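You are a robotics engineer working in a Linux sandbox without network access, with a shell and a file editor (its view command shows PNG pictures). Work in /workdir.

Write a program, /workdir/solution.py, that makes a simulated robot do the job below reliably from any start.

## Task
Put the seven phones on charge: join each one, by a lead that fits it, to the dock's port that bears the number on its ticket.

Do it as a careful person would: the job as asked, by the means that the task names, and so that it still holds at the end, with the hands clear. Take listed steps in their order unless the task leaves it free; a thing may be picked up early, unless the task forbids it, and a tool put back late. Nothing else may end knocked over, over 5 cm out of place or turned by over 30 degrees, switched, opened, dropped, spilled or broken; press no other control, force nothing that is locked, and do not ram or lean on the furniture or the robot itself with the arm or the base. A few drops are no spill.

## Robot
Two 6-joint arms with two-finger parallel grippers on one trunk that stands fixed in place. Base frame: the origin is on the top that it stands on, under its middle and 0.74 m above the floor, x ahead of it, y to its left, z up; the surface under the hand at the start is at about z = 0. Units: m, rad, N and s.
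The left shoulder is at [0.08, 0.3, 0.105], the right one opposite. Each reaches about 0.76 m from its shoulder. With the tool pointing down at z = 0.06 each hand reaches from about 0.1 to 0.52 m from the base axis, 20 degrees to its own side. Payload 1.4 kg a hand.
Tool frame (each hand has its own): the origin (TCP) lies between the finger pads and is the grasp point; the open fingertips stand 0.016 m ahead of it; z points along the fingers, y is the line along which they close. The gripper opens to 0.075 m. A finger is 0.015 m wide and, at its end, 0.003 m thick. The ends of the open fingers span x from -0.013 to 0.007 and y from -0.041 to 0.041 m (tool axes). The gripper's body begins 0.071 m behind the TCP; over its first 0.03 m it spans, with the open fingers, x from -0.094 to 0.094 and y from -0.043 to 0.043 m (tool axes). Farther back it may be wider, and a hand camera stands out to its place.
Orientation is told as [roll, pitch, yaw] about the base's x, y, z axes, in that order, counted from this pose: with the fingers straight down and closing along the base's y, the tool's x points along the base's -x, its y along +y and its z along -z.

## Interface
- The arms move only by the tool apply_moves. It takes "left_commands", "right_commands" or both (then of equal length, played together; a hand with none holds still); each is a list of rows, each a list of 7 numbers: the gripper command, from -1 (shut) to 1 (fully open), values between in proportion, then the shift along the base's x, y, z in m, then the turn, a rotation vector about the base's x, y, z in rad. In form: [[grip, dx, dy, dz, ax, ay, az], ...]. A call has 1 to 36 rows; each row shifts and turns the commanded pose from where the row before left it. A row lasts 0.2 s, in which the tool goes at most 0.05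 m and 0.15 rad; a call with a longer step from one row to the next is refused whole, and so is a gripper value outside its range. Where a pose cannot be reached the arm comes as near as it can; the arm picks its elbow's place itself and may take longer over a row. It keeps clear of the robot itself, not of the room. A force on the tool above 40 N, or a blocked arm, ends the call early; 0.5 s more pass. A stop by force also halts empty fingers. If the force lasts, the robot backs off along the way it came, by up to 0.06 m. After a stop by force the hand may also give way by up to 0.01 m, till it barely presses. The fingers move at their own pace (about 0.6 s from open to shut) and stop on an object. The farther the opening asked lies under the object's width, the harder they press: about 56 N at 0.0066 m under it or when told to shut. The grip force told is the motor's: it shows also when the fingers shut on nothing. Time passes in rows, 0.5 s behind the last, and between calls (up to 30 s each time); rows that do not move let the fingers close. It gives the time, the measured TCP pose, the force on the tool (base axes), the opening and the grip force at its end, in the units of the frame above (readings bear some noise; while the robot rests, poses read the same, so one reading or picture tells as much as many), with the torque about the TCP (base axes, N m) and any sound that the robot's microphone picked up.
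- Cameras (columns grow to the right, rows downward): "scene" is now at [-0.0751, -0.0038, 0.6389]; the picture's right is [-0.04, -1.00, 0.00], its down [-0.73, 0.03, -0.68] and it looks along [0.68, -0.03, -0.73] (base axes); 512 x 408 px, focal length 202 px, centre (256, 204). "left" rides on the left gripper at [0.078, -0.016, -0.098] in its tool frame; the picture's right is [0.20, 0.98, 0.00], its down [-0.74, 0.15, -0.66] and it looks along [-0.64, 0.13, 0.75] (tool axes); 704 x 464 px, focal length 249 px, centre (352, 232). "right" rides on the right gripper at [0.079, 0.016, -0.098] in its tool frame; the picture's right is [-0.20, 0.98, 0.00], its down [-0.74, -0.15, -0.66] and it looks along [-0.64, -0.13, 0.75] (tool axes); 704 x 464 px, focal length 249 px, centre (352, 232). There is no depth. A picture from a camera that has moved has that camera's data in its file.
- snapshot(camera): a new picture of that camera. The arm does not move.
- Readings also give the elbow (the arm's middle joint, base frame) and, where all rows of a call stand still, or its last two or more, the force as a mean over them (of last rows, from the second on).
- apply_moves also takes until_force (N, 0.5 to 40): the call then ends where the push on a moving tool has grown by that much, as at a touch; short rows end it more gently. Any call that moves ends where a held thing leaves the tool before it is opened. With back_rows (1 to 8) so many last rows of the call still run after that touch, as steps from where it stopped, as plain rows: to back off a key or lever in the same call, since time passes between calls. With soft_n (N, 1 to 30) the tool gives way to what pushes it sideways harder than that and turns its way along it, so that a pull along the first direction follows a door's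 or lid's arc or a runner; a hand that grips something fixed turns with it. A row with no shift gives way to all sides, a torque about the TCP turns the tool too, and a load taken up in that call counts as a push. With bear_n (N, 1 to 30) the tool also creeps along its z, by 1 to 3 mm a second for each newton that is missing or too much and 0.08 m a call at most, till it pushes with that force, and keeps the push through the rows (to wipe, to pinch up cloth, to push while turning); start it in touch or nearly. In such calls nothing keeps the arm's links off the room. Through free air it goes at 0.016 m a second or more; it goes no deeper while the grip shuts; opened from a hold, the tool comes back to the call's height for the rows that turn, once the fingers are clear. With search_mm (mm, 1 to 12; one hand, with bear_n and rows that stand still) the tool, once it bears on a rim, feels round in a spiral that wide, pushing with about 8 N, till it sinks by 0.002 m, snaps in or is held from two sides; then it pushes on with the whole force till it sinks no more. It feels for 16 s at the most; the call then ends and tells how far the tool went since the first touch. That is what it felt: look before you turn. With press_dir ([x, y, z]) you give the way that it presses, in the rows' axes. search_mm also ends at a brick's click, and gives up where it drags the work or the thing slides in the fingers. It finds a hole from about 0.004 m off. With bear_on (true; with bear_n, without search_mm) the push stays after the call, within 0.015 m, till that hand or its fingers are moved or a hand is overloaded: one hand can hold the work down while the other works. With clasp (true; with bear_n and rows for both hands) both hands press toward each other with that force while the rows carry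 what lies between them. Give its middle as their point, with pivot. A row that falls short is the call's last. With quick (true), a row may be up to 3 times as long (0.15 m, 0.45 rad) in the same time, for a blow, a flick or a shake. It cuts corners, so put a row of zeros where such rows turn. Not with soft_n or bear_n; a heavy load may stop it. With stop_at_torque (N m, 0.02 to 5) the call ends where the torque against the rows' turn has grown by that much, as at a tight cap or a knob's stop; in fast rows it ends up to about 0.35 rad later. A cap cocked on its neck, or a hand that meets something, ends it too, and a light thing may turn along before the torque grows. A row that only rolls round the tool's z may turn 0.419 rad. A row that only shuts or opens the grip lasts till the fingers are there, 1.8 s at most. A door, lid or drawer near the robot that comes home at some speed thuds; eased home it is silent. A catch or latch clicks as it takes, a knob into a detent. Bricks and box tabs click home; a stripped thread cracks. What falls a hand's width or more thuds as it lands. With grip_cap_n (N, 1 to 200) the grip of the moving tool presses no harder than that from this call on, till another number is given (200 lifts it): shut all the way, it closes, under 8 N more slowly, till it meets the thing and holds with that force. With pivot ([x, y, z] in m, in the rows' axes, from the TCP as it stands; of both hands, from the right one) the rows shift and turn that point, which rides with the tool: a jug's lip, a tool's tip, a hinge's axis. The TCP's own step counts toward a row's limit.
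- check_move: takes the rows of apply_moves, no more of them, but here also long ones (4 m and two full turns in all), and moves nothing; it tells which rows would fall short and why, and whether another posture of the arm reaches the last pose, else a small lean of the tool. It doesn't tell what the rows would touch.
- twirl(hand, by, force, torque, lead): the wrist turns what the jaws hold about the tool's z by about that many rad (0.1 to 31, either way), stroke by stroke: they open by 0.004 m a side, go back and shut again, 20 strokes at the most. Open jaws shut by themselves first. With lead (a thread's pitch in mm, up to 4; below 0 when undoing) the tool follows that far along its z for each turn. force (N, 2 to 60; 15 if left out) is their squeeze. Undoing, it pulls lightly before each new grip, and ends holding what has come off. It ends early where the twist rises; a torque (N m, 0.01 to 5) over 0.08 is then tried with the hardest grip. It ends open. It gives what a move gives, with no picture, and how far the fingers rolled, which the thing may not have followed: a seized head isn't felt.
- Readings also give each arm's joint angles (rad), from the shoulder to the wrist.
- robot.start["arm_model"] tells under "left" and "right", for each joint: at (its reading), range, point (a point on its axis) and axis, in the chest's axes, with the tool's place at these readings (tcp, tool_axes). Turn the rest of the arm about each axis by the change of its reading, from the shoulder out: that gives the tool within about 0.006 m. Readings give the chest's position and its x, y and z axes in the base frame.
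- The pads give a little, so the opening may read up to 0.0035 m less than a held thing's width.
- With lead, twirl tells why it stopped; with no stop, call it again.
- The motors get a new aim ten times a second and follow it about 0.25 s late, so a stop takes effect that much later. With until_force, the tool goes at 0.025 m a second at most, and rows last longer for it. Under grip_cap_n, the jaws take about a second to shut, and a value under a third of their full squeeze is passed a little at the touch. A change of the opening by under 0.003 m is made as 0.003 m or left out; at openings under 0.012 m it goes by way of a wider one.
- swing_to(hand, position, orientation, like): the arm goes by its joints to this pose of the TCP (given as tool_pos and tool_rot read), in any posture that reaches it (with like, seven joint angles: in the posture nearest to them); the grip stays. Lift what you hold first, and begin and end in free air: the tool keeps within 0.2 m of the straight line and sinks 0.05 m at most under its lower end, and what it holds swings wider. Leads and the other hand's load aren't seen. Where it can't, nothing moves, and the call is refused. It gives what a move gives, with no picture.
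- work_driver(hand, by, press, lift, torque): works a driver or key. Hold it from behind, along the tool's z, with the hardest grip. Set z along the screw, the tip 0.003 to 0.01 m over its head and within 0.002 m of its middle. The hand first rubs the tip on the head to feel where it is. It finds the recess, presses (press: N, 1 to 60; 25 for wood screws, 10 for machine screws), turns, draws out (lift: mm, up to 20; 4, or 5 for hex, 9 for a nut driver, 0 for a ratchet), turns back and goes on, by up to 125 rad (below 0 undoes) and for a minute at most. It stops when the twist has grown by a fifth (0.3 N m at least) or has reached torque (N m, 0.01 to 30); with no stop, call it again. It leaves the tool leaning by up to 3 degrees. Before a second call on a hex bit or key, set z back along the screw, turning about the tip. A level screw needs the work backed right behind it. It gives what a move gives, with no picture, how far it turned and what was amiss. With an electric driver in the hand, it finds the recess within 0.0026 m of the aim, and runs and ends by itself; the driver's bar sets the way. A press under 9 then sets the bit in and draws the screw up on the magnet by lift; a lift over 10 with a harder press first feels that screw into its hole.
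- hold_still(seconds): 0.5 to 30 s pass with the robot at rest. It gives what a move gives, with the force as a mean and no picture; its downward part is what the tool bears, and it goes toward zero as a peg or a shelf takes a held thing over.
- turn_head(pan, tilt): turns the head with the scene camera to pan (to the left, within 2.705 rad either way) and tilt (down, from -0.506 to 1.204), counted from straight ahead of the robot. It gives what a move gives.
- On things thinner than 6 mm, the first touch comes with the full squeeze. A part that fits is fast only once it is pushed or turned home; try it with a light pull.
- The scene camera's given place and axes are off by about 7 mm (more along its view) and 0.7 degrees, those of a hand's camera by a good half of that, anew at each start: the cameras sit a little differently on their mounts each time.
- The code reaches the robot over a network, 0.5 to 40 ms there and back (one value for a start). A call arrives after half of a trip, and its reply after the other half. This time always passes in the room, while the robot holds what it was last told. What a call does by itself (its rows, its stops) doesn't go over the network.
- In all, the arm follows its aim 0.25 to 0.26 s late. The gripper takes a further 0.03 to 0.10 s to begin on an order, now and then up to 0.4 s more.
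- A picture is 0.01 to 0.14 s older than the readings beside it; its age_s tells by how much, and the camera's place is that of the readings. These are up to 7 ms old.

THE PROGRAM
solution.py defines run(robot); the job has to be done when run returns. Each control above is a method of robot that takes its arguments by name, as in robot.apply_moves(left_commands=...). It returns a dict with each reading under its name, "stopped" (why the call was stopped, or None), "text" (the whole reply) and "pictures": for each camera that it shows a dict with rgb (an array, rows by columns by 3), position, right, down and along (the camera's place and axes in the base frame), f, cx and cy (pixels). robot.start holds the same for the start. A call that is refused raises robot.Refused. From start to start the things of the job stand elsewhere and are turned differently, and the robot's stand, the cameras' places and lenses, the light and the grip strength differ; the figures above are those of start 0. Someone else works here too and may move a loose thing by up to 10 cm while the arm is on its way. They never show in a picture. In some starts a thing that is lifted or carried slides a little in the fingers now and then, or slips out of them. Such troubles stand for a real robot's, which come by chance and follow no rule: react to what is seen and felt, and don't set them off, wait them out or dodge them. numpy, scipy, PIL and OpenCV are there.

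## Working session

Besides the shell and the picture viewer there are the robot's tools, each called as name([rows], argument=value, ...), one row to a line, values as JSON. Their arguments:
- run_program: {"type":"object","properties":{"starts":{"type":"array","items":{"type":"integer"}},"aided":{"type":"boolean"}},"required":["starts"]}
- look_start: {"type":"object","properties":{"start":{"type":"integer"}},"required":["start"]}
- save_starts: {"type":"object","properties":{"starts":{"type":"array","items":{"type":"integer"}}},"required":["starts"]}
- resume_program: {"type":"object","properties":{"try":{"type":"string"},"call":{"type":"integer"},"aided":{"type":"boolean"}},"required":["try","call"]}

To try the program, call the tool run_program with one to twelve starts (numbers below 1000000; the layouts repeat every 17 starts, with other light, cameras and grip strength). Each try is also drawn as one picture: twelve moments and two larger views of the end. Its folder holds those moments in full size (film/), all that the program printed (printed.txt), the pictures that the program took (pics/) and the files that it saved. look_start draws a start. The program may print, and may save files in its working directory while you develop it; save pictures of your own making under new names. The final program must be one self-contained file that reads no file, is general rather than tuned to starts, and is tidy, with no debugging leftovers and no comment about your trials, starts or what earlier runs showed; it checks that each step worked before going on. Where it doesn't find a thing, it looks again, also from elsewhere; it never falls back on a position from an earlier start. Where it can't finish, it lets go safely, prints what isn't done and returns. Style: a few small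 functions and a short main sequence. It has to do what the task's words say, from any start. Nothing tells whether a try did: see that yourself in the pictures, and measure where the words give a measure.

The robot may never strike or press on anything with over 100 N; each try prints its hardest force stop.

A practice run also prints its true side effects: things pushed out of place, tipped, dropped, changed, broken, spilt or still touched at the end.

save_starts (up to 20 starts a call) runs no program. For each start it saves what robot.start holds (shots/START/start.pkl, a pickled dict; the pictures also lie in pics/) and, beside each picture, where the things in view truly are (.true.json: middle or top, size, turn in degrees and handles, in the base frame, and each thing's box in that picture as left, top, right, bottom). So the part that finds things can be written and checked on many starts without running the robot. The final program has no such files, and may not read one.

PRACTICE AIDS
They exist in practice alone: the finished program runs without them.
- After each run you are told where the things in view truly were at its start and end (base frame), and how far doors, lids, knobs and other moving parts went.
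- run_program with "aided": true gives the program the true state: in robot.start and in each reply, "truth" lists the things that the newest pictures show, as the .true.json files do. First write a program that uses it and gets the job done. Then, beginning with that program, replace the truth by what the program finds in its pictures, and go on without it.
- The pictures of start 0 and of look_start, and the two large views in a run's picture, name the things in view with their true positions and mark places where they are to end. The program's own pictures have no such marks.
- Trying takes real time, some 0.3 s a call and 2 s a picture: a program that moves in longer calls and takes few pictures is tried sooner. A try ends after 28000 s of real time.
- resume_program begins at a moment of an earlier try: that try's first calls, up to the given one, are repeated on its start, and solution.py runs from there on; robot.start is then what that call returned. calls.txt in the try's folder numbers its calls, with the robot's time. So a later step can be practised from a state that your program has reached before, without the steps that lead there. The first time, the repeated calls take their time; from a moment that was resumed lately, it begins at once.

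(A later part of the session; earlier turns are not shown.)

```bash
cd /workdir; ls -la runs/003_start0 runs/003_start0/pics | head -70; cut -c1-220 runs/003_start0/printed.txt | head -190; head -5 runs/003_start0/calls.txt
```

```text
runs/003_start0:
total 12900
drwxr-xr-x 4 agent agent     4096 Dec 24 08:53 .
drwxr-xr-x 4 agent agent     4096 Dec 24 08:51 ..
-rw-r--r-- 1 agent agent     1233 Jan  1  1970 calls.txt
drwxr-xr-x 2 agent agent     4096 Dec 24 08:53 film
-rw-r--r-- 1 agent agent  1135083 Jan  1  1970 film.png
-rw-r--r-- 1 agent agent 12026374 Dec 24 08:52 log.pkl
drwxr-xr-x 2 agent agent     4096 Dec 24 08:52 pics
-rw-r--r-- 1 agent agent    13884 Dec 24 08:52 printed.txt
-rw-r--r-- 1 agent agent     2126 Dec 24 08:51 solution.py

runs/003_start0/pics:
total 6412
drwxr-xr-x 2 agent agent   4096 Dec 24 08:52 .
drwxr-xr-x 4 agent agent   4096 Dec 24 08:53 ..
-rw-r--r-- 1 agent agent    197 Jan  1  1970 000_left.json
-rw-r--r-- 1 agent agent 466668 Jan  1  1970 000_left.png
-rw-r--r-- 1 agent agent    200 Jan  1  1970 000_right.json
-rw-r--r-- 1 agent agent 425738 Jan  1  1970 000_right.png
-rw-r--r-- 1 agent agent    200 Jan  1  1970 000_scene.json
-rw-r--r-- 1 agent agent 301840 Jan  1  1970 000_scene.png
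-rw-r--r-- 1 agent agent    196 Jan  1  1970 002_left.json
-rw-r--r-- 1 agent agent 465849 Jan  1  1970 002_left.png
-rw-r--r-- 1 agent agent    198 Jan  1  1970 003_right.json
-rw-r--r-- 1 agent agent 421910 Jan  1  1970 003_right.png
-rw-r--r-- 1 agent agent    199 Jan  1  1970 005_left.json
-rw-r--r-- 1 agent agent 461010 Jan  1  1970 005_left.png
-rw-r--r-- 1 agent agent    199 Jan  1  1970 006_right.json
-rw-r--r-- 1 agent agent 407110 Jan  1  1970 006_right.png
-rw-r--r-- 1 agent agent    199 Jan  1  1970 008_left.json
-rw-r--r-- 1 agent agent 455850 Jan  1  1970 008_left.png
-rw-r--r-- 1 agent agent    198 Jan  1  1970 009_right.json
-rw-r--r-- 1 agent agent 413764 Jan  1  1970 009_right.png
-rw-r--r-- 1 agent agent    199 Jan  1  1970 011_left.json
-rw-r--r-- 1 agent agent 456259 Jan  1  1970 011_left.png
-rw-r--r-- 1 agent agent    197 Jan  1  1970 013_right.json
-rw-r--r-- 1 agent agent 410917 Jan  1  1970 013_right.png
-rw-r--r-- 1 agent agent    198 Jan  1  1970 015_left.json
-rw-r--r-- 1 agent agent 470199 Jan  1  1970 015_left.png
-rw-r--r-- 1 agent agent    200 Jan  1  1970 016_right.json
-rw-r--r-- 1 agent agent 415016 Jan  1  1970 016_right.png
-rw-r--r-- 1 agent agent    197 Jan  1  1970 018_left.json
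-rw-r--r-- 1 agent agent 467546 Jan  1  1970 018_left.png
-rw-r--r-- 1 agent agent    199 Jan  1  1970 019_right.json
-rw-r--r-- 1 agent agent 422454 Jan  1  1970 019_right.png
/workdir/runs/003_start0 ['Refused', 'start']
goal {'left': ((0.4, 0.3, 0.1), (0, 0, 0)), 'right': ((0.4, -0.3, 0.1), (0, 0, 0))}
--- apply_moves 1.25 [] <class 'dict'>
t: 0.8
left_tool_pos: [0.4, 0.2986, 0.0976]
left_tool_rot: [0.002, 0.011, 0.002]
left_wrist_force: [5.0, -0.3, 1.0]
left_torque: [0.0, 0.01, 0.02]
left_grip_width: 0.0749
left_grip_force: 0.1
left_joint angles: [0.003, 0.449, 0.0, 1.382, 1.319, 1.573, 0.005]
left_elbow: [0.195, 0.299, 0.3431]
right_tool_pos: [0.4, -0.2978, 0.0996]
right_tool_rot: [0.005, 0.011, -0.002]
right_wrist_force: [2.6, 0.0, 0.4]
right_torque: [0.02, -0.01, 0.0]
right_grip_width: 0.0749
right_grip_force: 0.0
right_joint angles: [0.003, 0.449, 0.0, 1.379, 1.326, 1.566, 0.005]
right_elbow: [0.194, -0.2989, 0.3429]
left joints allow a turn about the tool's z of: [2.094, -2.094]
right joints allow a turn about the tool's z of: [2.094, -2.094]
chest position: [-0.0001, -0.0002, 0.105]
chest axes: [[1.0, 0.0, 0.0], [0.0, 1.0, 0.0], [0.0, 0.0, 1.0]]
head pan, tilt: [-0.045, 0.824]
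--- snapshot 1.17 ['left'] <class 'dict'>
taken
--- snapshot 1.11 ['right'] <class 'dict'>
taken
goal {'left': ((0.42, 0.22, 0.06), (0, 0, 0)), 'right': ((0.42, -0.22, 0.06), (0, 0, 0))}
--- apply_moves 1.56 [] <class 'dict'>
t: 2.0
left_tool_pos: [0.4169, 0.2203, 0.0632]
left_tool_rot: [0.0, -0.002, 0.002]
left_wrist_force: [-3.6, 1.0, -0.4]
left_torque: [-0.02, -0.02, -0.04]
left_grip_width: 0.0749
left_grip_force: 0.1
left_joint angles: [0.195, 0.548, 0.0, 1.37, 1.223, 1.571, 0.199]
left_elbow: [0.2149, 0.269, 0.33]
right_tool_pos: [0.4192, -0.2213, 0.0648]
right_tool_rot: [0.005, 0.005, 0.0]
right_wrist_force: [-1.4, -1.4, 3.0]
right_torque: [0.12, -0.14, 0.1]
right_grip_width: 0.0749
right_grip_force: 0.0
right_joint angles: [0.19, 0.562, 0.0, 1.342, 1.243, 1.566, 0.19]
right_elbow: [0.2181, -0.2701, 0.3279]
left joints allow a turn about the tool's z of: [2.269, -1.92]
right joints allow a turn about the tool's z of: [1.92, -2.269]
chest position: [-0.0001, -0.0002, 0.105]
chest axes: [[1.0, 0.0, 0.0], [0.0, 1.0, 0.0], [0.0, 0.0, 1.0]]
head pan, tilt: [-0.045, 0.824]
--- snapshot 1.23 ['left'] <class 'dict'>
(None, None, None, None, None, None)
--- snapshot 0.99 ['right'] <class 'dict'>
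(None, None, None, None, None, None)
goal {'left': ((0.43, 0.14, 0.06), (0, -0.4, 0)), 'right': ((0.43, -0.14, 0.06), (0, -0.4, 0))}
--- apply_moves 1.95 [] <class 'dict'>
(3.6, [0.4174, 0.2067, 0.0679], [0.241, -0.346, 0.007], [0.4269, -0.1425, 0.0608], [-0.028, -0.379, 0.009], None)
--- snapshot 1.07 ['left'] <class 'dict'>
(None, None, None, None, None, None)
--- snapshot 0.98 ['right'] <class 'dict'>
(None, None, None, None, None, None)
goal {'left': ((0.43, 0.26, 0.05), (0, -0.5, 0)), 'right': ((0.43, -0.26, 0.05), (0, -0.5, 0))}
--- apply_moves 1.73 [] <class 'dict'>
(5.0, [0.4257, 0.2414, 0.0606], [-0.049, -0.494, -0.009], [0.4271, -0.2023, 0.0641], [0.199, -0.503, 0.026], None)
--- snapshot 1.15 ['left'] <class 'dict'>
(None, None, None, None, None, None)
--- snapshot 1.41 ['right'] <class 'dict'>
(None, None, None, None, None, None)
goal {'left': ((0.46, 0.14, 0.12), (0, 0, 0)), 'right': ((0.46, -0.14, 0.12), (0, 0, 0))}
--- apply_moves 2.12 [] <class 'dict'>
(6.8, [0.4724, 0.1482, 0.1117], [-0.023, -0.124, 0.002], [0.4536, -0.1557, 0.1135], [0.002, -0.056, 0.002], None)
--- snapshot 1.2 ['left'] <class 'dict'>
(None, None, None, None, None, None)
--- snapshot 1.04 ['right'] <class 'dict'>
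(None, None, None, None, None, None)
goal {'left': ((0.34, 0.2, 0.12), (0, 0.4, 0)), 'right': ((0.34, -0.2, 0.12), (0, 0.4, 0))}
--- apply_moves 1.13 [] <class 'dict'>
(7.6, [0.4473, 0.1576, 0.1075], [-0.01, -0.044, 0.003], [0.4243, -0.1675, 0.1098], [0.002, 0.044, 0.002], None)
--- snapshot 1.22 ['left'] <class 'dict'>
(None, None, None, None, None, None)
--- snapshot 0.82 ['right'] <class 'dict'>
(None, None, None, None, None, None)
--- hold_still 2.49 [] <class 'dict'>
(10.1, [0.4473, 0.1578, 0.1072], [-0.01, -0.042, 0.003], [0.4234, -0.1681, 0.1093], [0.0, 0.047, 0.002], None)
--- apply_moves 1.34 [] <class 'dict'>
(10.8, [0.4473, 0.1578, 0.1072], [-0.01, -0.042, 0.003], [0.4234, -0.1681, 0.1093], [0.0, 0.047, 0.002], None)
--- apply_moves 0.82 [] <class 'dict'>
(11.6, [0.4473, 0.1578, 0.1072], [-0.01, -0.042, 0.003], [0.4234, -0.1681, 0.1093], [0.0, 0.047, 0.002], None)
--- apply_moves 0.8 [] <class 'dict'>
(12.3, [0.4473, 0.1578, 0.1072], [-0.01, -0.042, 0.003], [0.4234, -0.1681, 0.1093], [0.0, 0.047, 0.002], None)
[1, 0.002, 0, 0, 0, 0, 0]
--- apply_moves 0.88 [] <class 'dict'>
(13.0, [0.4494, 0.1592, 0.1087], [-0.012, -0.049, 0.005], [0.4234, -0.1681, 0.1093], [0.0, 0.047, 0.002], None)
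[1, 0.002, 0, 0, 0, 0, 0]
--- apply_moves 0.93 [] <class 'dict'>
(13.8, [0.4518, 0.1599, 0.11], [-0.018, -0.056, 0.0], [0.4238, -0.1694, 0.1095], [0.0, 0.047, 0.0], None)
[1, 0.002, 0, 0, 0, 0, 0]
--- apply_moves 0.74 [] <class 'dict'>
(14.5, [0.4551, 0.1597, 0.1087], [-0.019, -0.061, -0.002], [0.4263, -0.1689, 0.1098], [0.002, 0.039, 0.0], None)
[1, 0.002, 0, 0, 0, 0, 0]
--- apply_moves 0.8 [] <class 'dict'>
(15.3, [0.4556, 0.1602, 0.108], [-0.023, -0.059, 0.0], [0.4268, -0.1686, 0.11], [0.004, 0.037, -0.002], None)
[1, 0.002, 0, 0, 0, 0, 0]
--- apply_moves 1.64 [] <class 'dict'>
(16.1, [0.4556, 0.1602, 0.1081], [-0.021, -0.059, 0.0], [0.4296, -0.167, 0.1097], [0.004, 0.032, 0.002], None)
[1, 0.002, 0, 0, 0, 0, 0]
--- apply_moves 0.77 [] <class 'dict'>
(16.8, [0.457, 0.1607, 0.1084], [-0.023, -0.065, 0.0], [0.4297, -0.1679, 0.1096], [0.004, 0.032, 0.0], None)
[1, -0.002, 0, 0, 0, 0, 0]
--- apply_moves 0.96 [] <class 'dict'>
(17.6, [0.4554, 0.1614, 0.1068], [-0.021, -0.056, 0.0], [0.4279, -0.1669, 0.1078], [0.002, 0.038, 0.002], None)
[1, -0.002, 0, 0, 0, 0, 0]
--- apply_moves 0.94 [] <class 'dict'>
(18.3, [0.4508, 0.1623, 0.1049], [-0.015, -0.04, 0.0], [0.4273, -0.1686, 0.1066], [0.002, 0.04, 0.0], None)
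[1, -0.002, 0, 0, 0, 0, 0]
--- apply_moves 0.87 [] <class 'dict'>
(19.0, [0.4473, 0.1627, 0.1052], [-0.012, -0.034, -0.002], [0.4251, -0.1694, 0.1067], [0.0, 0.042, -0.002], None)
[1, -0.002, 0, 0, 0, 0, 0]
--- apply_moves 1.01 [] <class 'dict'>
(19.8, [0.4444, 0.1643, 0.1053], [-0.01, -0.024, 0.0], [0.4229, -0.1691, 0.106], [0.002, 0.04, 0.0], None)
[1, -0.002, 0, 0, 0, 0, 0]
--- apply_moves 0.95 [] <class 'dict'>
(20.5, [0.44, 0.1648, 0.1059], [-0.009, -0.017, -0.001], [0.4213, -0.1694, 0.1062], [0.0, 0.042, 0.002], None)
[1, -0.002, 0, 0, 0, 0, 0]
--- apply_moves 1.47 [] <class 'dict'>
(21.2, [0.4354, 0.1653, 0.1063], [-0.005, -0.007, -0.003], [0.4192, -0.17, 0.1067], [0.002, 0.04, 0.0], None)
[1, 0, 0.002, 0, 0, 0, 0]
--- apply_moves 1.01 [] <class 'dict'>
(21.9, [0.433, 0.1669, 0.1064], [-0.002, -0.002, -0.004], [0.4187, -0.1684, 0.1064], [0.0, 0.042, 0.0], None)
[1, 0, 0.002, 0, 0, 0, 0]
--- apply_moves 1.1 [] <class 'dict'>
(22.8, [0.4337, 0.1675, 0.1065], [-0.003, -0.005, -0.002], [0.4192, -0.1666, 0.1074], [0.002, 0.036, 0.0], None)
[1, 0, 0.002, 0, 0, 0, 0]
--- apply_moves 1.03 [] <class 'dict'>
(23.6, [0.4329, 0.1701, 0.1059], [-0.002, 0.002, 0.0], [0.4192, -0.1642, 0.1087], [0.003, 0.033, 0.0], None)
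[1, 0, 0.002, 0, 0, 0, 0]
--- apply_moves 0.98 [] <class 'dict'>
(24.3, [0.4329, 0.1723, 0.1054], [-0.002, 0.003, 0.002], [0.4202, -0.1625, 0.1099], [0.005, 0.028, 0.0], None)
[1, 0, 0.002, 0, 0, 0, 0]
--- apply_moves 0.97 [] <class 'dict'>
(25.0, [0.4324, 0.1748, 0.1062], [-0.002, 0.005, 0.002], [0.4198, -0.1605, 0.1096], [0.005, 0.028, 0.0], None)
[1, 0, 0.002, 0, 0, 0, 0]
--- apply_moves 0.93 [] <class 'dict'>
(25.7, [0.4315, 0.1777, 0.1063], [0.0, 0.005, 0.002], [0.4187, -0.1585, 0.1095], [0.004, 0.03, 0.0], None)
[1, 0, -0.002, 0, 0, 0, 0]
--- apply_moves 1.57 [] <class 'dict'>
(26.4, [0.4309, 0.1764, 0.1058], [0.0, 0.007, 0.0], [0.4194, -0.1595, 0.1097], [0.005, 0.03, 0.0], None)
[1, 0, -0.002, 0, 0, 0, 0]
--- apply_moves 0.89 [] <class 'dict'>
(27.1, [0.4318, 0.1752, 0.1075], [-0.002, 0.0, 0.0], [0.4195, -0.1601, 0.1098], [0.004, 0.03, -0.002], None)
[1, 0, -0.002, 0, 0, 0, 0]
--- apply_moves 1.0 [] <class 'dict'>
(27.9, [0.432, 0.173, 0.1082], [-0.004, -0.004, -0.002], [0.4189, -0.1618, 0.108], [0.002, 0.035, -0.002], None)
[1, 0, -0.002, 0, 0, 0, 0]
--- apply_moves 0.96 [] <class 'dict'>
(28.6, [0.432, 0.1717, 0.109], [-0.004, -0.005, -0.002], [0.4183, -0.1637, 0.1073], [0.002, 0.038, -0.002], None)
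[1, 0, -0.002, 0, 0, 0, 0]
--- apply_moves 0.93 [] <class 'dict'>
(29.3, [0.4335, 0.1703, 0.1089], [-0.005, -0.007, -0.002], [0.4187, -0.1656, 0.1073], [0.002, 0.038, -0.002], None)
[1, 0, -0.002, 0, 0, 0, 0]
--- apply_moves 1.08 [] <class 'dict'>
(30.0, [0.4332, 0.1666, 0.1089], [-0.005, -0.009, -0.004], [0.4187, -0.1685, 0.1063], [0.0, 0.041, -0.002], None)
[1, 0, 0, 0.002, 0, 0, 0]
--- apply_moves 1.0 [] <class 'dict'>
(30.7, [0.4355, 0.1658, 0.1108], [-0.009, -0.019, -0.004], [0.4187, -0.1685, 0.107], [0.0, 0.041, -0.002], None)
[1, 0, 0, 0.002, 0, 0, 0]
--- apply_moves 1.6 [] <class 'dict'>
(31.5, [0.4365, 0.1653, 0.1121], [-0.01, -0.023, -0.003], [0.4186, -0.1687, 0.1093], [0.002, 0.04, -0.002], None)
[1, 0, 0, 0.002, 0, 0, 0]
--- apply_moves 0.9 [] <class 'dict'>
(32.3, [0.4406, 0.1642, 0.1137], [-0.014, -0.037, -0.002], [0.4188, -0.1684, 0.1116], [0.002, 0.038, -0.002], None)
[1, 0, 0, 0.002, 0, 0, 0]
--- apply_moves 0.98 [] <class 'dict'>
(33.0, [0.4448, 0.1631, 0.1162], [-0.019, -0.054, -0.002], [0.4179, -0.1671, 0.1162], [0.002, 0.036, 0.0], None)
[1, 0, 0, 0.002, 0, 0, 0]
--- apply_moves 0.91 [] <class 'dict'>
(33.7, [0.4457, 0.1628, 0.1174], [-0.021, -0.059, -0.002], [0.4187, -0.1679, 0.1164], [0.003, 0.033, -0.002], None)
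[1, 0, 0, 0.002, 0, 0, 0]
--- apply_moves 0.88 [] <class 'dict'>
(34.4, [0.4457, 0.1628, 0.1176], [-0.021, -0.059, -0.002], [0.4191, -0.1684, 0.1181], [0.007, 0.03, -0.002], None)
[1, 0, 0, -0.002, 0, 0, 0]
--- apply_moves 0.92 [] <class 'dict'>
(35.1, [0.4456, 0.1628, 0.1173], [-0.021, -0.058, -0.002], [0.4185, -0.1684, 0.1171], [0.003, 0.033, -0.002], None)
[1, 0, 0, -0.002, 0, 0, 0]
--- apply_moves 0.75 [] <class 'dict'>
(35.8, [0.4458, 0.1631, 0.1174], [-0.021, -0.058, 0.0], [0.4186, -0.1679, 0.1163], [0.003, 0.033, 0.0], None)
[1, 0, 0, -0.002, 0, 0, 0]
1 0.8 s apply_moves
2 0.9 s snapshot
3 0.9 s snapshot
4 2.0 s apply_moves
5 2.1 s snapshot
```

```bash
cd /workdir && python3 -c "
import pickle
L=pickle.load(open('runs/003_start0/log.pkl','rb'))
std=('t:','left_','right_','chest','head','left joints','right joints')
for i,(n,k,r) in enumerate(L):
    x=[l for l in r['text'].split('\n') if not l.startswith(std) and l!='taken']
    if x: print(i,n,x)
print(L[6][2].keys()); print(L[1][2].keys()); print({k:v for k,v in L[-1][2].items() if k!='truth'})
print({k:v for k,v in L[1][2]['pictures']['left'].items() if k!='rgb'})
print([t['name'] for t in L[2][2]['truth']])
"
cat runs/003_start0/calls.txt | head -22 | tr '\n' ';'
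cat > tmp/m.py <<'E'
import sys, cv2, numpy as np
# m.py out cols scale files...
out,c,s=sys.argv[1],int(sys.argv[2]),float(sys.argv[3])
ims=[]
for f in sys.argv[4:]:
    im=cv2.imread(f)
    if im.shape[:2]==(464,704): im=im[::-1,::-1].copy()
    im=cv2.resize(im,None,fx=s,fy=s,interpolation=cv2.INTER_CUBIC if s>=1 else cv2.INTER_AREA)
    cv2.putText(im,f.split('/')[-1],(5,20),0,0.6,(0,255,255),1); ims.append(im)
H=max(i.shape[0] for i in ims); W=max(i.shape[1] for i in ims)
ims=[np.pad(i,((0,H-i.shape[0]),(0,W-i.shape[1]),(0,0))) for i in ims]
while len(ims)%c: ims.append(np.zeros_like(ims[0]))
cv2.imwrite(out,np.vstack([np.hstack(ims[i:i+c]) for i in range(0,len(ims),c)]))
E
cd runs/003_start0/pics; python3 /workdir/tmp/m.py /workdir/tmp/a.png 2 1.3 005_left.png 006_right.png 011_left.png 009_right.png 015_left.png 016_right.png
```

```text
12 apply_moves ['left hand out of reach, approached as far as the arm can: row 5 (row 5: joint 4 at its end (1 is at the shoulder); short by 0.017 m and 0.052 rad)', 'right hand out of reach, approached as far as the arm can: row 5 (row 5: joint 4 at its end (1 is at the shoulder); short by 0.015 m and 0.052 rad)']
15 apply_moves ['left hand out of reach, approached as far as the arm can: row 1 (row 1: joint 4 at its end (1 is at the shoulder); short by 0.011 m and 0.035 rad)']
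22 apply_moves ['right hand out of reach, approached as far as the arm can: row 1 (row 1: joint 4 at its end (1 is at the shoulder); short by 0.004 m and 0.0 rad)']
26 apply_moves ['left hand out of reach, approached as far as the arm can: row 1 (row 1: joint 4 at its end (1 is at the shoulder); short by 0.004 m and 0.0 rad)']
27 apply_moves ['right hand out of reach, approached as far as the arm can: row 1 (row 1: joint 4 at its end (1 is at the shoulder); short by 0.004 m and 0.0 rad)']
58 check_move ['left hand would fall short: row 1 (row 1: joint 4 at its end (1 is at the shoulder); short by 0.285 m and 0.0 rad; no clear posture reaches the last pose from here)']
dict_keys(['stopped', 'text', 't', 'left_tool_pos', 'left_tool_rot', 'left_wrist_force', 'left_torque', 'left_grip_width', 'left_grip_force', 'left_joint angles', 'left_elbow', 'right_tool_pos', 'right_tool_rot', 'right_wrist_force', 'right_torque', 'right_grip_width', 'right_grip_force', 'right_joint angles', 'right_elbow', "left joints allow a turn about the tool's z of", "right joints allow a turn about the tool's z of", 'chest position', 'chest axes', 'head pan, tilt', 'truth'])
dict_keys(['stopped', 'text', 'taken', 'truth', 'pictures'])
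{'stopped': None, 'text': 'left hand would fall short: row 1 (row 1: joint 4 at its end (1 is at the shoulder); short by 0.285 m and 0.0 rad; no clear posture reaches the last pose from here)', 'left hand would fall short': 'row 1 (row 1: joint 4 at its end (1 is at the shoulder); short by 0.285 m and 0.0 rad; no clear posture reaches the last pose from here)'}
{'position': array([0.3225, 0.2821, 0.1961]), 'right': array([-0.2048,  0.9788,  0.0032]), 'down': array([0.7441, 0.1537, 0.65  ]), 'along': array([ 0.6358,  0.1356, -0.7599]), 'f': 249.0, 'cx': 352.0, 'cy': 232.0, 'age_s': 0.019}
['white dock lead', 'white wide plug', 'white slim plug', 'red dock lead', 'red wide plug', 'red slim plug', 'grey dock lead', 'grey wide plug', 'grey round plug', 'blue dock lead', 'blue wide plug', 'black dock lead', 'black wide plug', 'yellow dock lead', 'yellow wide plug', 'yellow round plug']
1 0.8 s apply_moves;2 0.9 s snapshot;3 0.9 s snapshot;4 2.0 s apply_moves;5 2.1 s snapshot;6 2.1 s snapshot;7 3.6 s apply_moves;8 3.6 s snapshot;9 3.7 s snapshot;10 5.0 s apply_moves;11 5.0 s snapshot;12 5.0 s snapshot;13 6.8 s apply_moves;14 6.8 s snapshot;15 6.8 s snapshot;16 7.6 s apply_moves;17 7.6 s snapshot;18 7.6 s snapshot;19 10.1 s hold_still;20 10.8 s apply_moves;21 11.6 s apply_moves;22 12.3 s apply_moves;
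```

View /workdir/tmp/a.png

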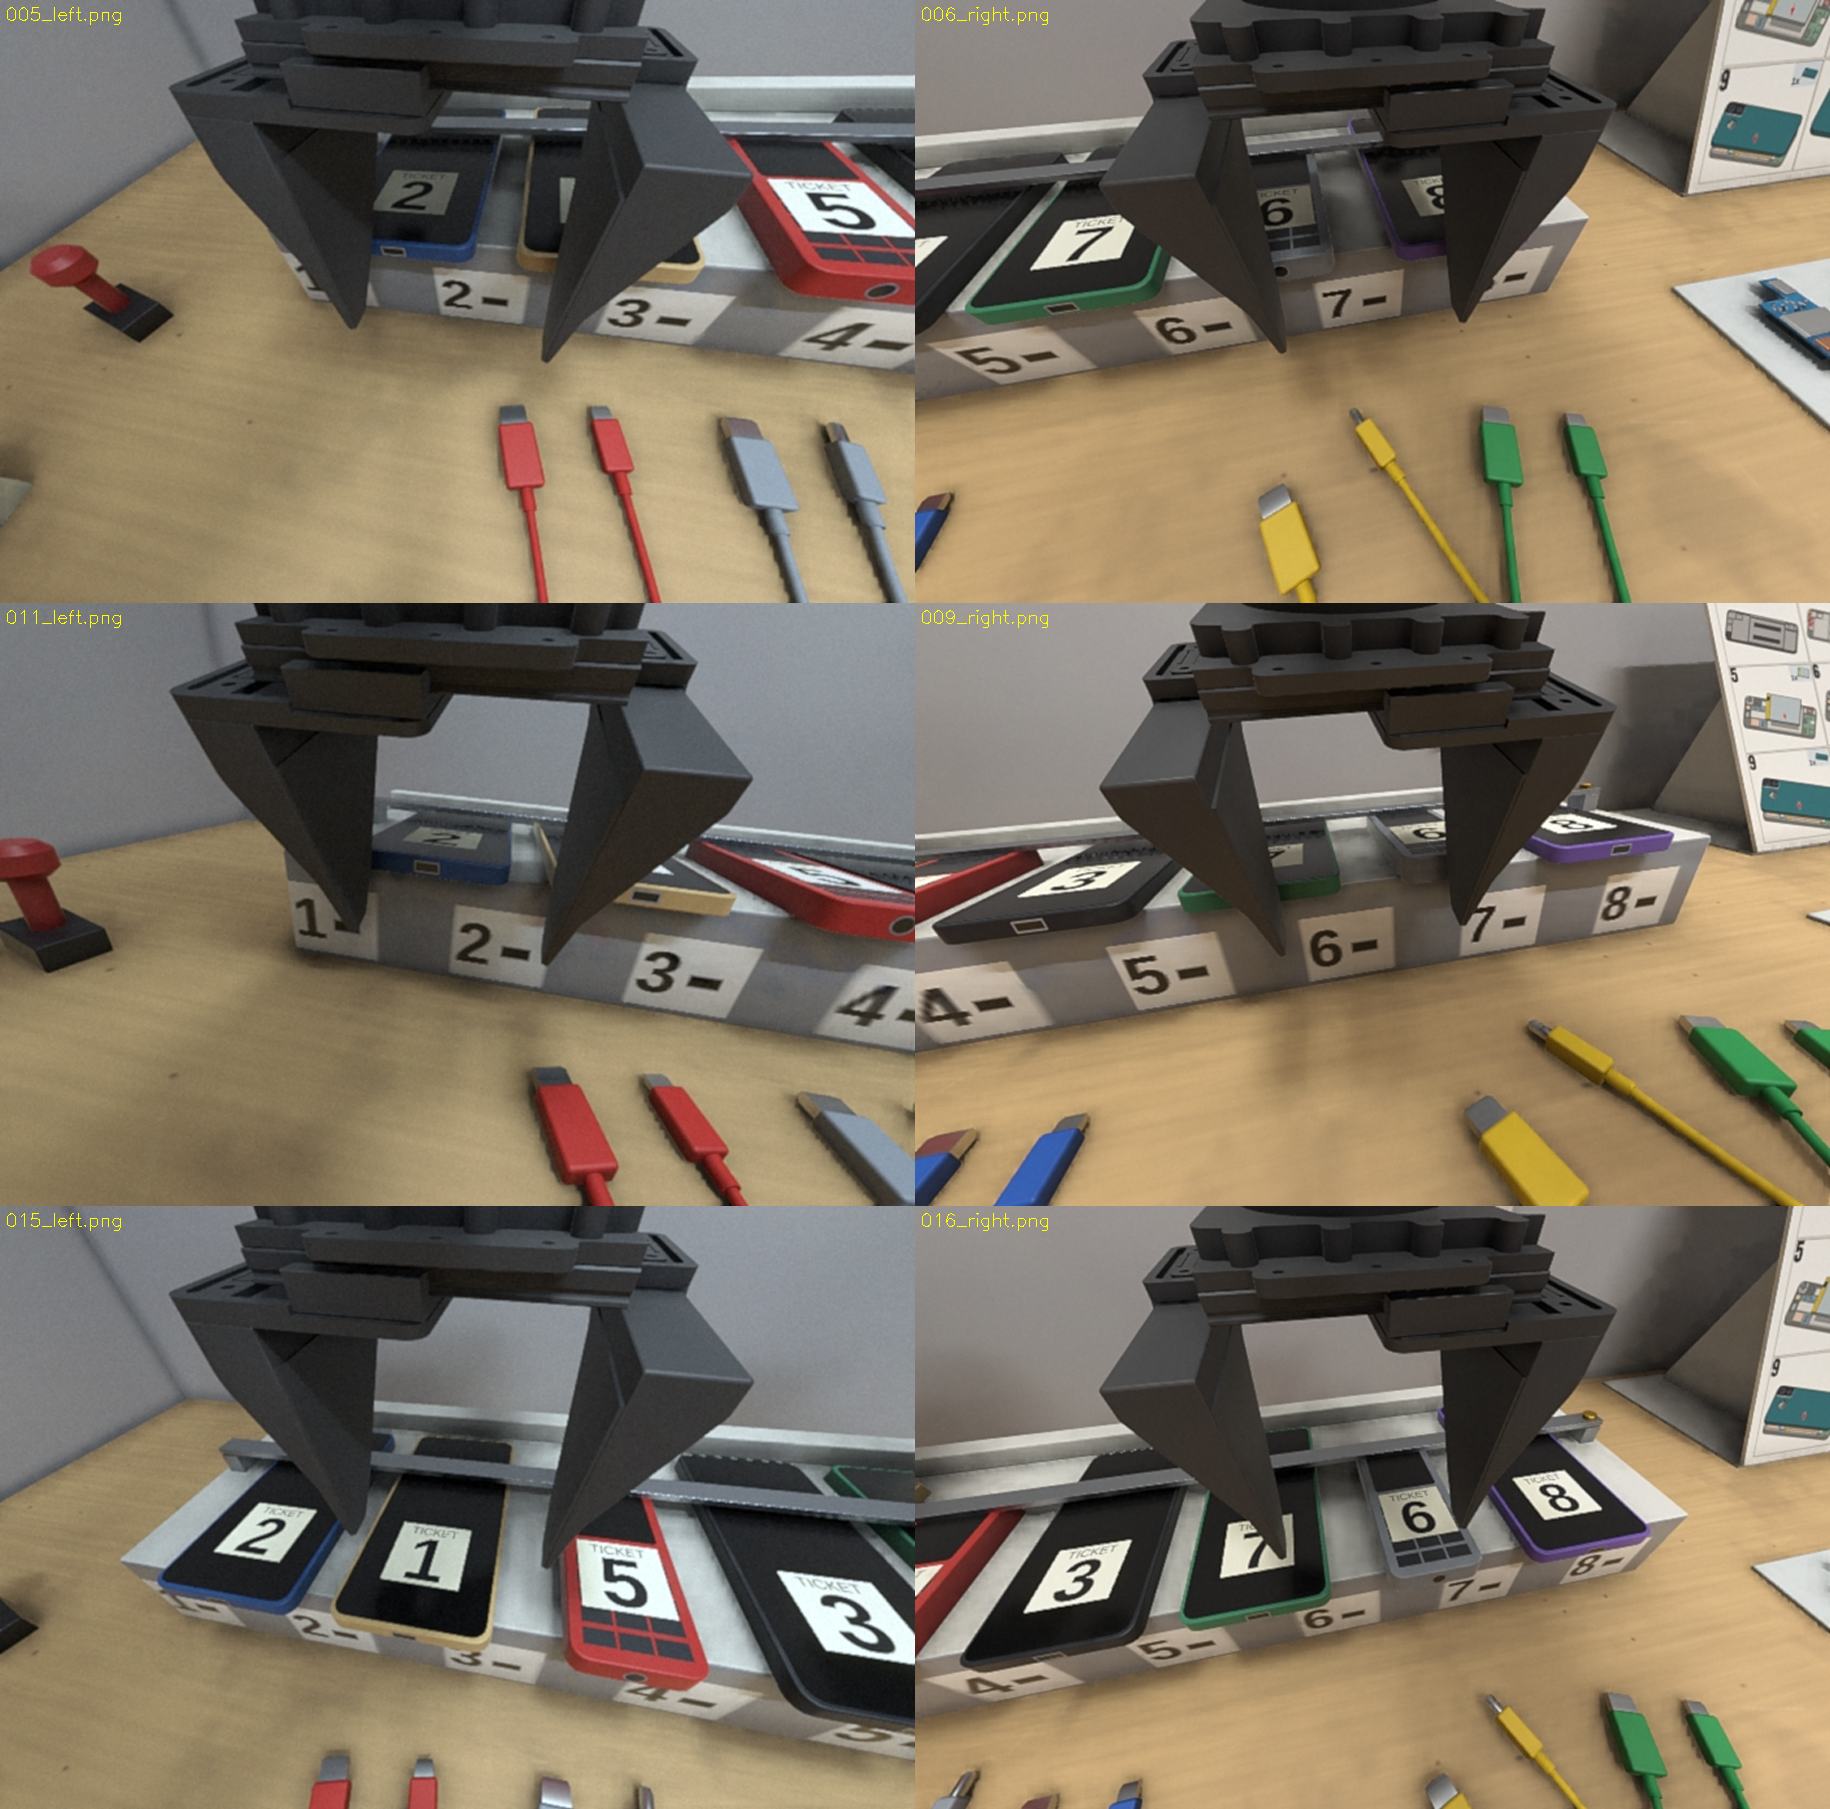

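```bash
cd /workdir && python3 -c "
import pickle
L=pickle.load(open('runs/003_start0/log.pkl','rb'))
for i,(n,k,r) in enumerate(L[:40]):
    if n=='snapshot':
        c=k['camera']; print(i,c,r['pictures'][c]['position'],r['pictures'][c]['right'])
    else:
        for h in ('left','right')[:2 if i<19 else 1]: print(i,r['t'],h,len(k.get(h+'_commands',[])),r[h+'_tool_pos'],r[h+'_tool_rot'],r[h+'_joint angles'],r[h+'_wrist_force'],r[h+'_torque'])
"; cd runs/003_start0/pics; python3 /workdir/tmp/m.py /workdir/tmp/a.png 2 1 008_left.png 013_right.png; ls ../film
```

```text
0 0.8 left 1 [0.4, 0.2986, 0.0976] [0.002, 0.011, 0.002] [0.003, 0.449, 0.0, 1.382, 1.319, 1.573, 0.005] [5.0, -0.3, 1.0] [0.0, 0.01, 0.02]
0 0.8 right 1 [0.4, -0.2978, 0.0996] [0.005, 0.011, -0.002] [0.003, 0.449, 0.0, 1.379, 1.326, 1.566, 0.005] [2.6, 0.0, 0.4] [0.02, -0.01, 0.0]
1 left [0.3225 0.2821 0.1961] [-0.2048  0.9788  0.0032]
2 right [ 0.3234 -0.2817  0.1985] [0.2046 0.9789 0.003 ]
3 2.0 left 3 [0.4169, 0.2203, 0.0632] [0.0, -0.002, 0.002] [0.195, 0.548, 0.0, 1.37, 1.223, 1.571, 0.199] [-3.6, 1.0, -0.4] [-0.02, -0.02, -0.04]
3 2.0 right 3 [0.4192, -0.2213, 0.0648] [0.005, 0.005, 0.0] [0.19, 0.562, 0.0, 1.342, 1.243, 1.566, 0.19] [-1.4, -1.4, 3.0] [0.12, -0.14, 0.1]
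4 left [0.3379 0.2037 0.1606] [-2.058e-01  9.786e-01 -3.000e-04]
5 right [ 0.3419 -0.2054  0.1633] [0.2026 0.9792 0.0045]
6 3.6 left 4 [0.4174, 0.2067, 0.0679] [0.241, -0.346, 0.007] [0.368, 0.325, 0.0, 1.679, 0.902, 1.92, 0.377] [-1.6, 12.7, 6.0] [-0.36, -0.1, 0.26]
6 3.6 right 4 [0.4269, -0.1425, 0.0608] [-0.028, -0.379, 0.009] [0.436, 0.351, 0.0, 1.667, 0.787, 1.751, 0.401] [-2.4, -1.2, -0.5] [-0.03, 0.05, 0.01]
7 left [0.3125 0.1668 0.1268] [-0.2771  0.9489  0.1505]
8 right [ 0.3186 -0.1246  0.1221] [0.1891 0.9807 0.0506]
9 5.0 left 4 [0.4257, 0.2414, 0.0606] [-0.049, -0.494, -0.009] [0.154, 0.126, 0.0, 1.983, 0.536, 1.59, 0.127] [-1.2, -4.4, 8.1] [0.36, -0.13, 0.13]
9 5.0 right 4 [0.4271, -0.2023, 0.0641] [0.199, -0.503, 0.026] [0.192, 0.136, 0.0, 1.974, 0.506, 1.454, 0.147] [-1.2, 12.6, 5.6] [-0.34, -0.09, -0.02]
10 left [0.3093 0.2307 0.1097] [-0.1476  0.9794 -0.1381]
11 right [ 0.3114 -0.2088  0.1132] [0.0592 0.9618 0.2672]
12 6.8 left 5 [0.4724, 0.1482, 0.1117] [-0.023, -0.124, 0.002] [0.328, 0.785, 0.0, 0.77, 1.463, 1.59, 0.326] [-7.7, 3.6, -4.3] [-0.09, -0.28, 0.03]
12 6.8 right 5 [0.4536, -0.1557, 0.1135] [0.002, -0.056, 0.002] [0.325, 0.766, 0.0, 0.801, 1.52, 1.587, 0.321] [1.4, -0.6, 0.3] [-0.03, 0.01, 0.0]
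13 left [0.3822 0.134  0.1992] [-0.2007  0.9785 -0.0467]
14 right [ 0.3706 -0.1398  0.2068] [0.1997 0.9798 0.0139]
15 7.6 left 4 [0.4473, 0.1576, 0.1075] [-0.01, -0.044, 0.003] [0.319, 0.728, 0.0, 0.894, 1.475, 1.574, 0.323] [6.3, -2.5, 1.7] [-0.02, -0.14, -0.02]
15 7.6 right 4 [0.4243, -0.1675, 0.1098] [0.002, 0.044, 0.002] [0.309, 0.702, 0.0, 0.946, 1.536, 1.557, 0.305] [6.8, 2.8, 2.6] [-0.04, 0.0, 0.03]
16 left [0.3644 0.1425 0.2018] [-0.2058  0.9784 -0.019 ]
17 right [ 0.351  -0.1514  0.2112] [ 0.2008  0.9796 -0.0068]
18 10.1 left 0 [0.4473, 0.1578, 0.1072] [-0.01, -0.042, 0.003] [0.319, 0.73, 0.0, 0.894, 1.477, 1.574, 0.323] [2.2, -0.3, -0.1] [-0.08, -0.17, 0.02]
18 10.1 right 0 [0.4234, -0.1681, 0.1093] [0.0, 0.047, 0.002] [0.307, 0.698, 0.0, 0.951, 1.536, 1.557, 0.305] [1.7, -0.1, 0.4] [0.0, 0.0, -0.01]
19 10.8 left 1 [0.4473, 0.1578, 0.1072] [-0.01, -0.042, 0.003] [0.319, 0.73, 0.0, 0.894, 1.477, 1.574, 0.323] [1.4, -0.1, -0.1] [-0.07, -0.21, -0.01]
20 11.6 left 1 [0.4473, 0.1578, 0.1072] [-0.01, -0.042, 0.003] [0.319, 0.73, 0.0, 0.894, 1.477, 1.574, 0.323] [1.9, -0.7, 0.9] [-0.06, -0.17, 0.01]
21 12.3 left 1 [0.4473, 0.1578, 0.1072] [-0.01, -0.042, 0.003] [0.319, 0.73, 0.0, 0.894, 1.477, 1.574, 0.323] [2.0, -0.3, -0.7] [-0.04, -0.19, 0.02]
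22 13.0 left 1 [0.4494, 0.1592, 0.1087] [-0.012, -0.049, 0.005] [0.316, 0.73, 0.0, 0.887, 1.475, 1.574, 0.319] [-7.2, 1.3, -2.8] [-0.06, -0.26, 0.02]
23 13.8 left 1 [0.4518, 0.1599, 0.11] [-0.018, -0.056, 0.0] [0.312, 0.731, 0.0, 0.878, 1.473, 1.571, 0.312] [-7.5, 1.8, -3.5] [-0.01, -0.22, 0.02]
24 14.5 left 1 [0.4551, 0.1597, 0.1087] [-0.019, -0.061, -0.002] [0.309, 0.742, 0.0, 0.862, 1.471, 1.571, 0.307] [-3.7, 0.5, -2.3] [-0.05, -0.25, 0.02]
25 15.3 left 1 [0.4556, 0.1602, 0.108] [-0.023, -0.059, 0.0] [0.307, 0.745, 0.0, 0.86, 1.471, 1.567, 0.307] [-1.3, -0.5, -0.7] [-0.07, -0.19, 0.04]
26 16.1 left 1 [0.4556, 0.1602, 0.1081] [-0.021, -0.059, 0.0] [0.307, 0.745, 0.0, 0.86, 1.471, 1.567, 0.307] [0.3, -0.1, 0.1] [-0.03, -0.19, 0.06]
27 16.8 left 1 [0.457, 0.1607, 0.1084] [-0.023, -0.065, 0.0] [0.305, 0.747, 0.0, 0.857, 1.471, 1.567, 0.304] [-2.5, 2.0, -1.0] [-0.07, -0.2, 0.04]
28 17.6 left 1 [0.4554, 0.1614, 0.1068] [-0.021, -0.056, 0.0] [0.305, 0.747, 0.0, 0.864, 1.473, 1.567, 0.304] [0.7, -1.0, -1.0] [-0.06, -0.22, -0.01]
29 18.3 left 1 [0.4508, 0.1623, 0.1049] [-0.015, -0.04, 0.0] [0.305, 0.74, 0.0, 0.885, 1.475, 1.567, 0.305] [-1.5, 1.1, -0.5] [-0.04, -0.21, 0.01]
30 19.0 left 1 [0.4473, 0.1627, 0.1052] [-0.012, -0.034, -0.002] [0.307, 0.73, 0.0, 0.901, 1.475, 1.567, 0.305] [4.5, -1.6, 0.7] [-0.04, -0.12, -0.02]
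31 19.8 left 1 [0.4444, 0.1643, 0.1053] [-0.01, -0.024, 0.0] [0.305, 0.721, 0.0, 0.918, 1.477, 1.567, 0.305] [6.9, -2.6, 1.8] [0.01, -0.03, 0.02]
32 20.5 left 1 [0.44, 0.1648, 0.1059] [-0.009, -0.017, -0.001] [0.307, 0.709, 0.0, 0.937, 1.477, 1.567, 0.305] [1.7, -0.4, -0.2] [-0.01, -0.08, 0.03]
33 21.2 left 1 [0.4354, 0.1653, 0.1063] [-0.005, -0.007, -0.003] [0.311, 0.696, 0.0, 0.956, 1.478, 1.567, 0.305] [-3.3, 1.8, -2.3] [0.03, -0.09, -0.01]
34 21.9 left 1 [0.433, 0.1669, 0.1064] [-0.002, -0.002, -0.004] [0.309, 0.689, 0.0, 0.97, 1.48, 1.569, 0.305] [-4.7, 1.6, -2.8] [-0.01, -0.05, -0.07]
35 22.8 left 1 [0.4337, 0.1675, 0.1065] [-0.003, -0.005, -0.002] [0.307, 0.688, 0.0, 0.97, 1.477, 1.569, 0.305] [6.4, -2.3, 2.4] [0.01, 0.01, -0.02]
36 23.6 left 1 [0.4329, 0.1701, 0.1059] [-0.002, 0.002, 0.0] [0.302, 0.688, 0.0, 0.976, 1.478, 1.569, 0.302] [-2.1, 0.4, -1.9] [0.02, -0.02, 0.0]
37 24.3 left 1 [0.4329, 0.1723, 0.1054] [-0.002, 0.003, 0.002] [0.297, 0.684, 0.0, 0.983, 1.477, 1.569, 0.298] [3.1, -1.0, 0.7] [0.01, 0.01, 0.03]
38 25.0 left 1 [0.4324, 0.1748, 0.1062] [-0.002, 0.005, 0.002] [0.291, 0.679, 0.0, 0.988, 1.478, 1.569, 0.293] [0.9, -0.8, 1.1] [0.03, 0.0, 0.02]
39 25.7 left 1 [0.4315, 0.1777, 0.1063] [0.0, 0.005, 0.002] [0.284, 0.672, 0.0, 1.0, 1.473, 1.569, 0.288] [2.8, -0.8, 0.7] [0.04, 0.02, 0.03]
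00_0s.png
01_5s.png
02_5s.png
03_10s.png
04_15s.png
05_20s.png
06_20s.png
07_26s.png
08_31s.png
09_36s.png
10_36s.png
11_39s.png
```

View /workdir/runs/003_start0/film.png

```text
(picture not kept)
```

```bash
cd /workdir && cat > tmp/z.py <<'E'
import sys, cv2, numpy as np
# z.py out scale cols (file x0 y0 x1 y1)...   coords in the turned (upright) picture
out,s,c=sys.argv[1],int(sys.argv[2]),int(sys.argv[3]); a=sys.argv[4:]; ims=[]
for k in range(0,len(a),5):
    im=cv2.imread(a[k]); x0,y0,x1,y1=map(int,a[k+1:k+5])
    if im.shape[:2]==(464,704): im=im[::-1,::-1].copy()
    im=cv2.resize(im[y0:y1,x0:x1],None,fx=s,fy=s,interpolation=cv2.INTER_CUBIC)
    for x in range((x0+19)//20*20,x1,20):
        X=int((x-x0+.5)*s); cv2.line(im,(X,0),(X,8),(0,255,255),1); cv2.putText(im,str(x),(X-12,20),0,0.4,(0,255,255),1)
    for y in range((y0+19)//20*20,y1,20):
        Y=int((y-y0+.5)*s); cv2.line(im,(0,Y),(8,Y),(0,255,255),1); cv2.putText(im,str(y),(10,Y+4),0,0.4,(0,255,255),1)
    ims.append(im)
H=max(i.shape[0] for i in ims); W=max(i.shape[1] for i in ims)
ims=[np.pad(i,((0,H-i.shape[0]),(0,W-i.shape[1]),(0,0))) for i in ims]
while len(ims)%c: ims.append(np.zeros_like(ims[0]))
cv2.imwrite(out,np.vstack([np.hstack(ims[i:i+c]) for i in range(0,len(ims),c)]))
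E
P=runs/003_start0/pics; python3 tmp/z.py tmp/a.png 5 1 $P/009_right.png 0 170 380 330 $P/005_left.png 280 160 660 300
```

```text
(no output)
```

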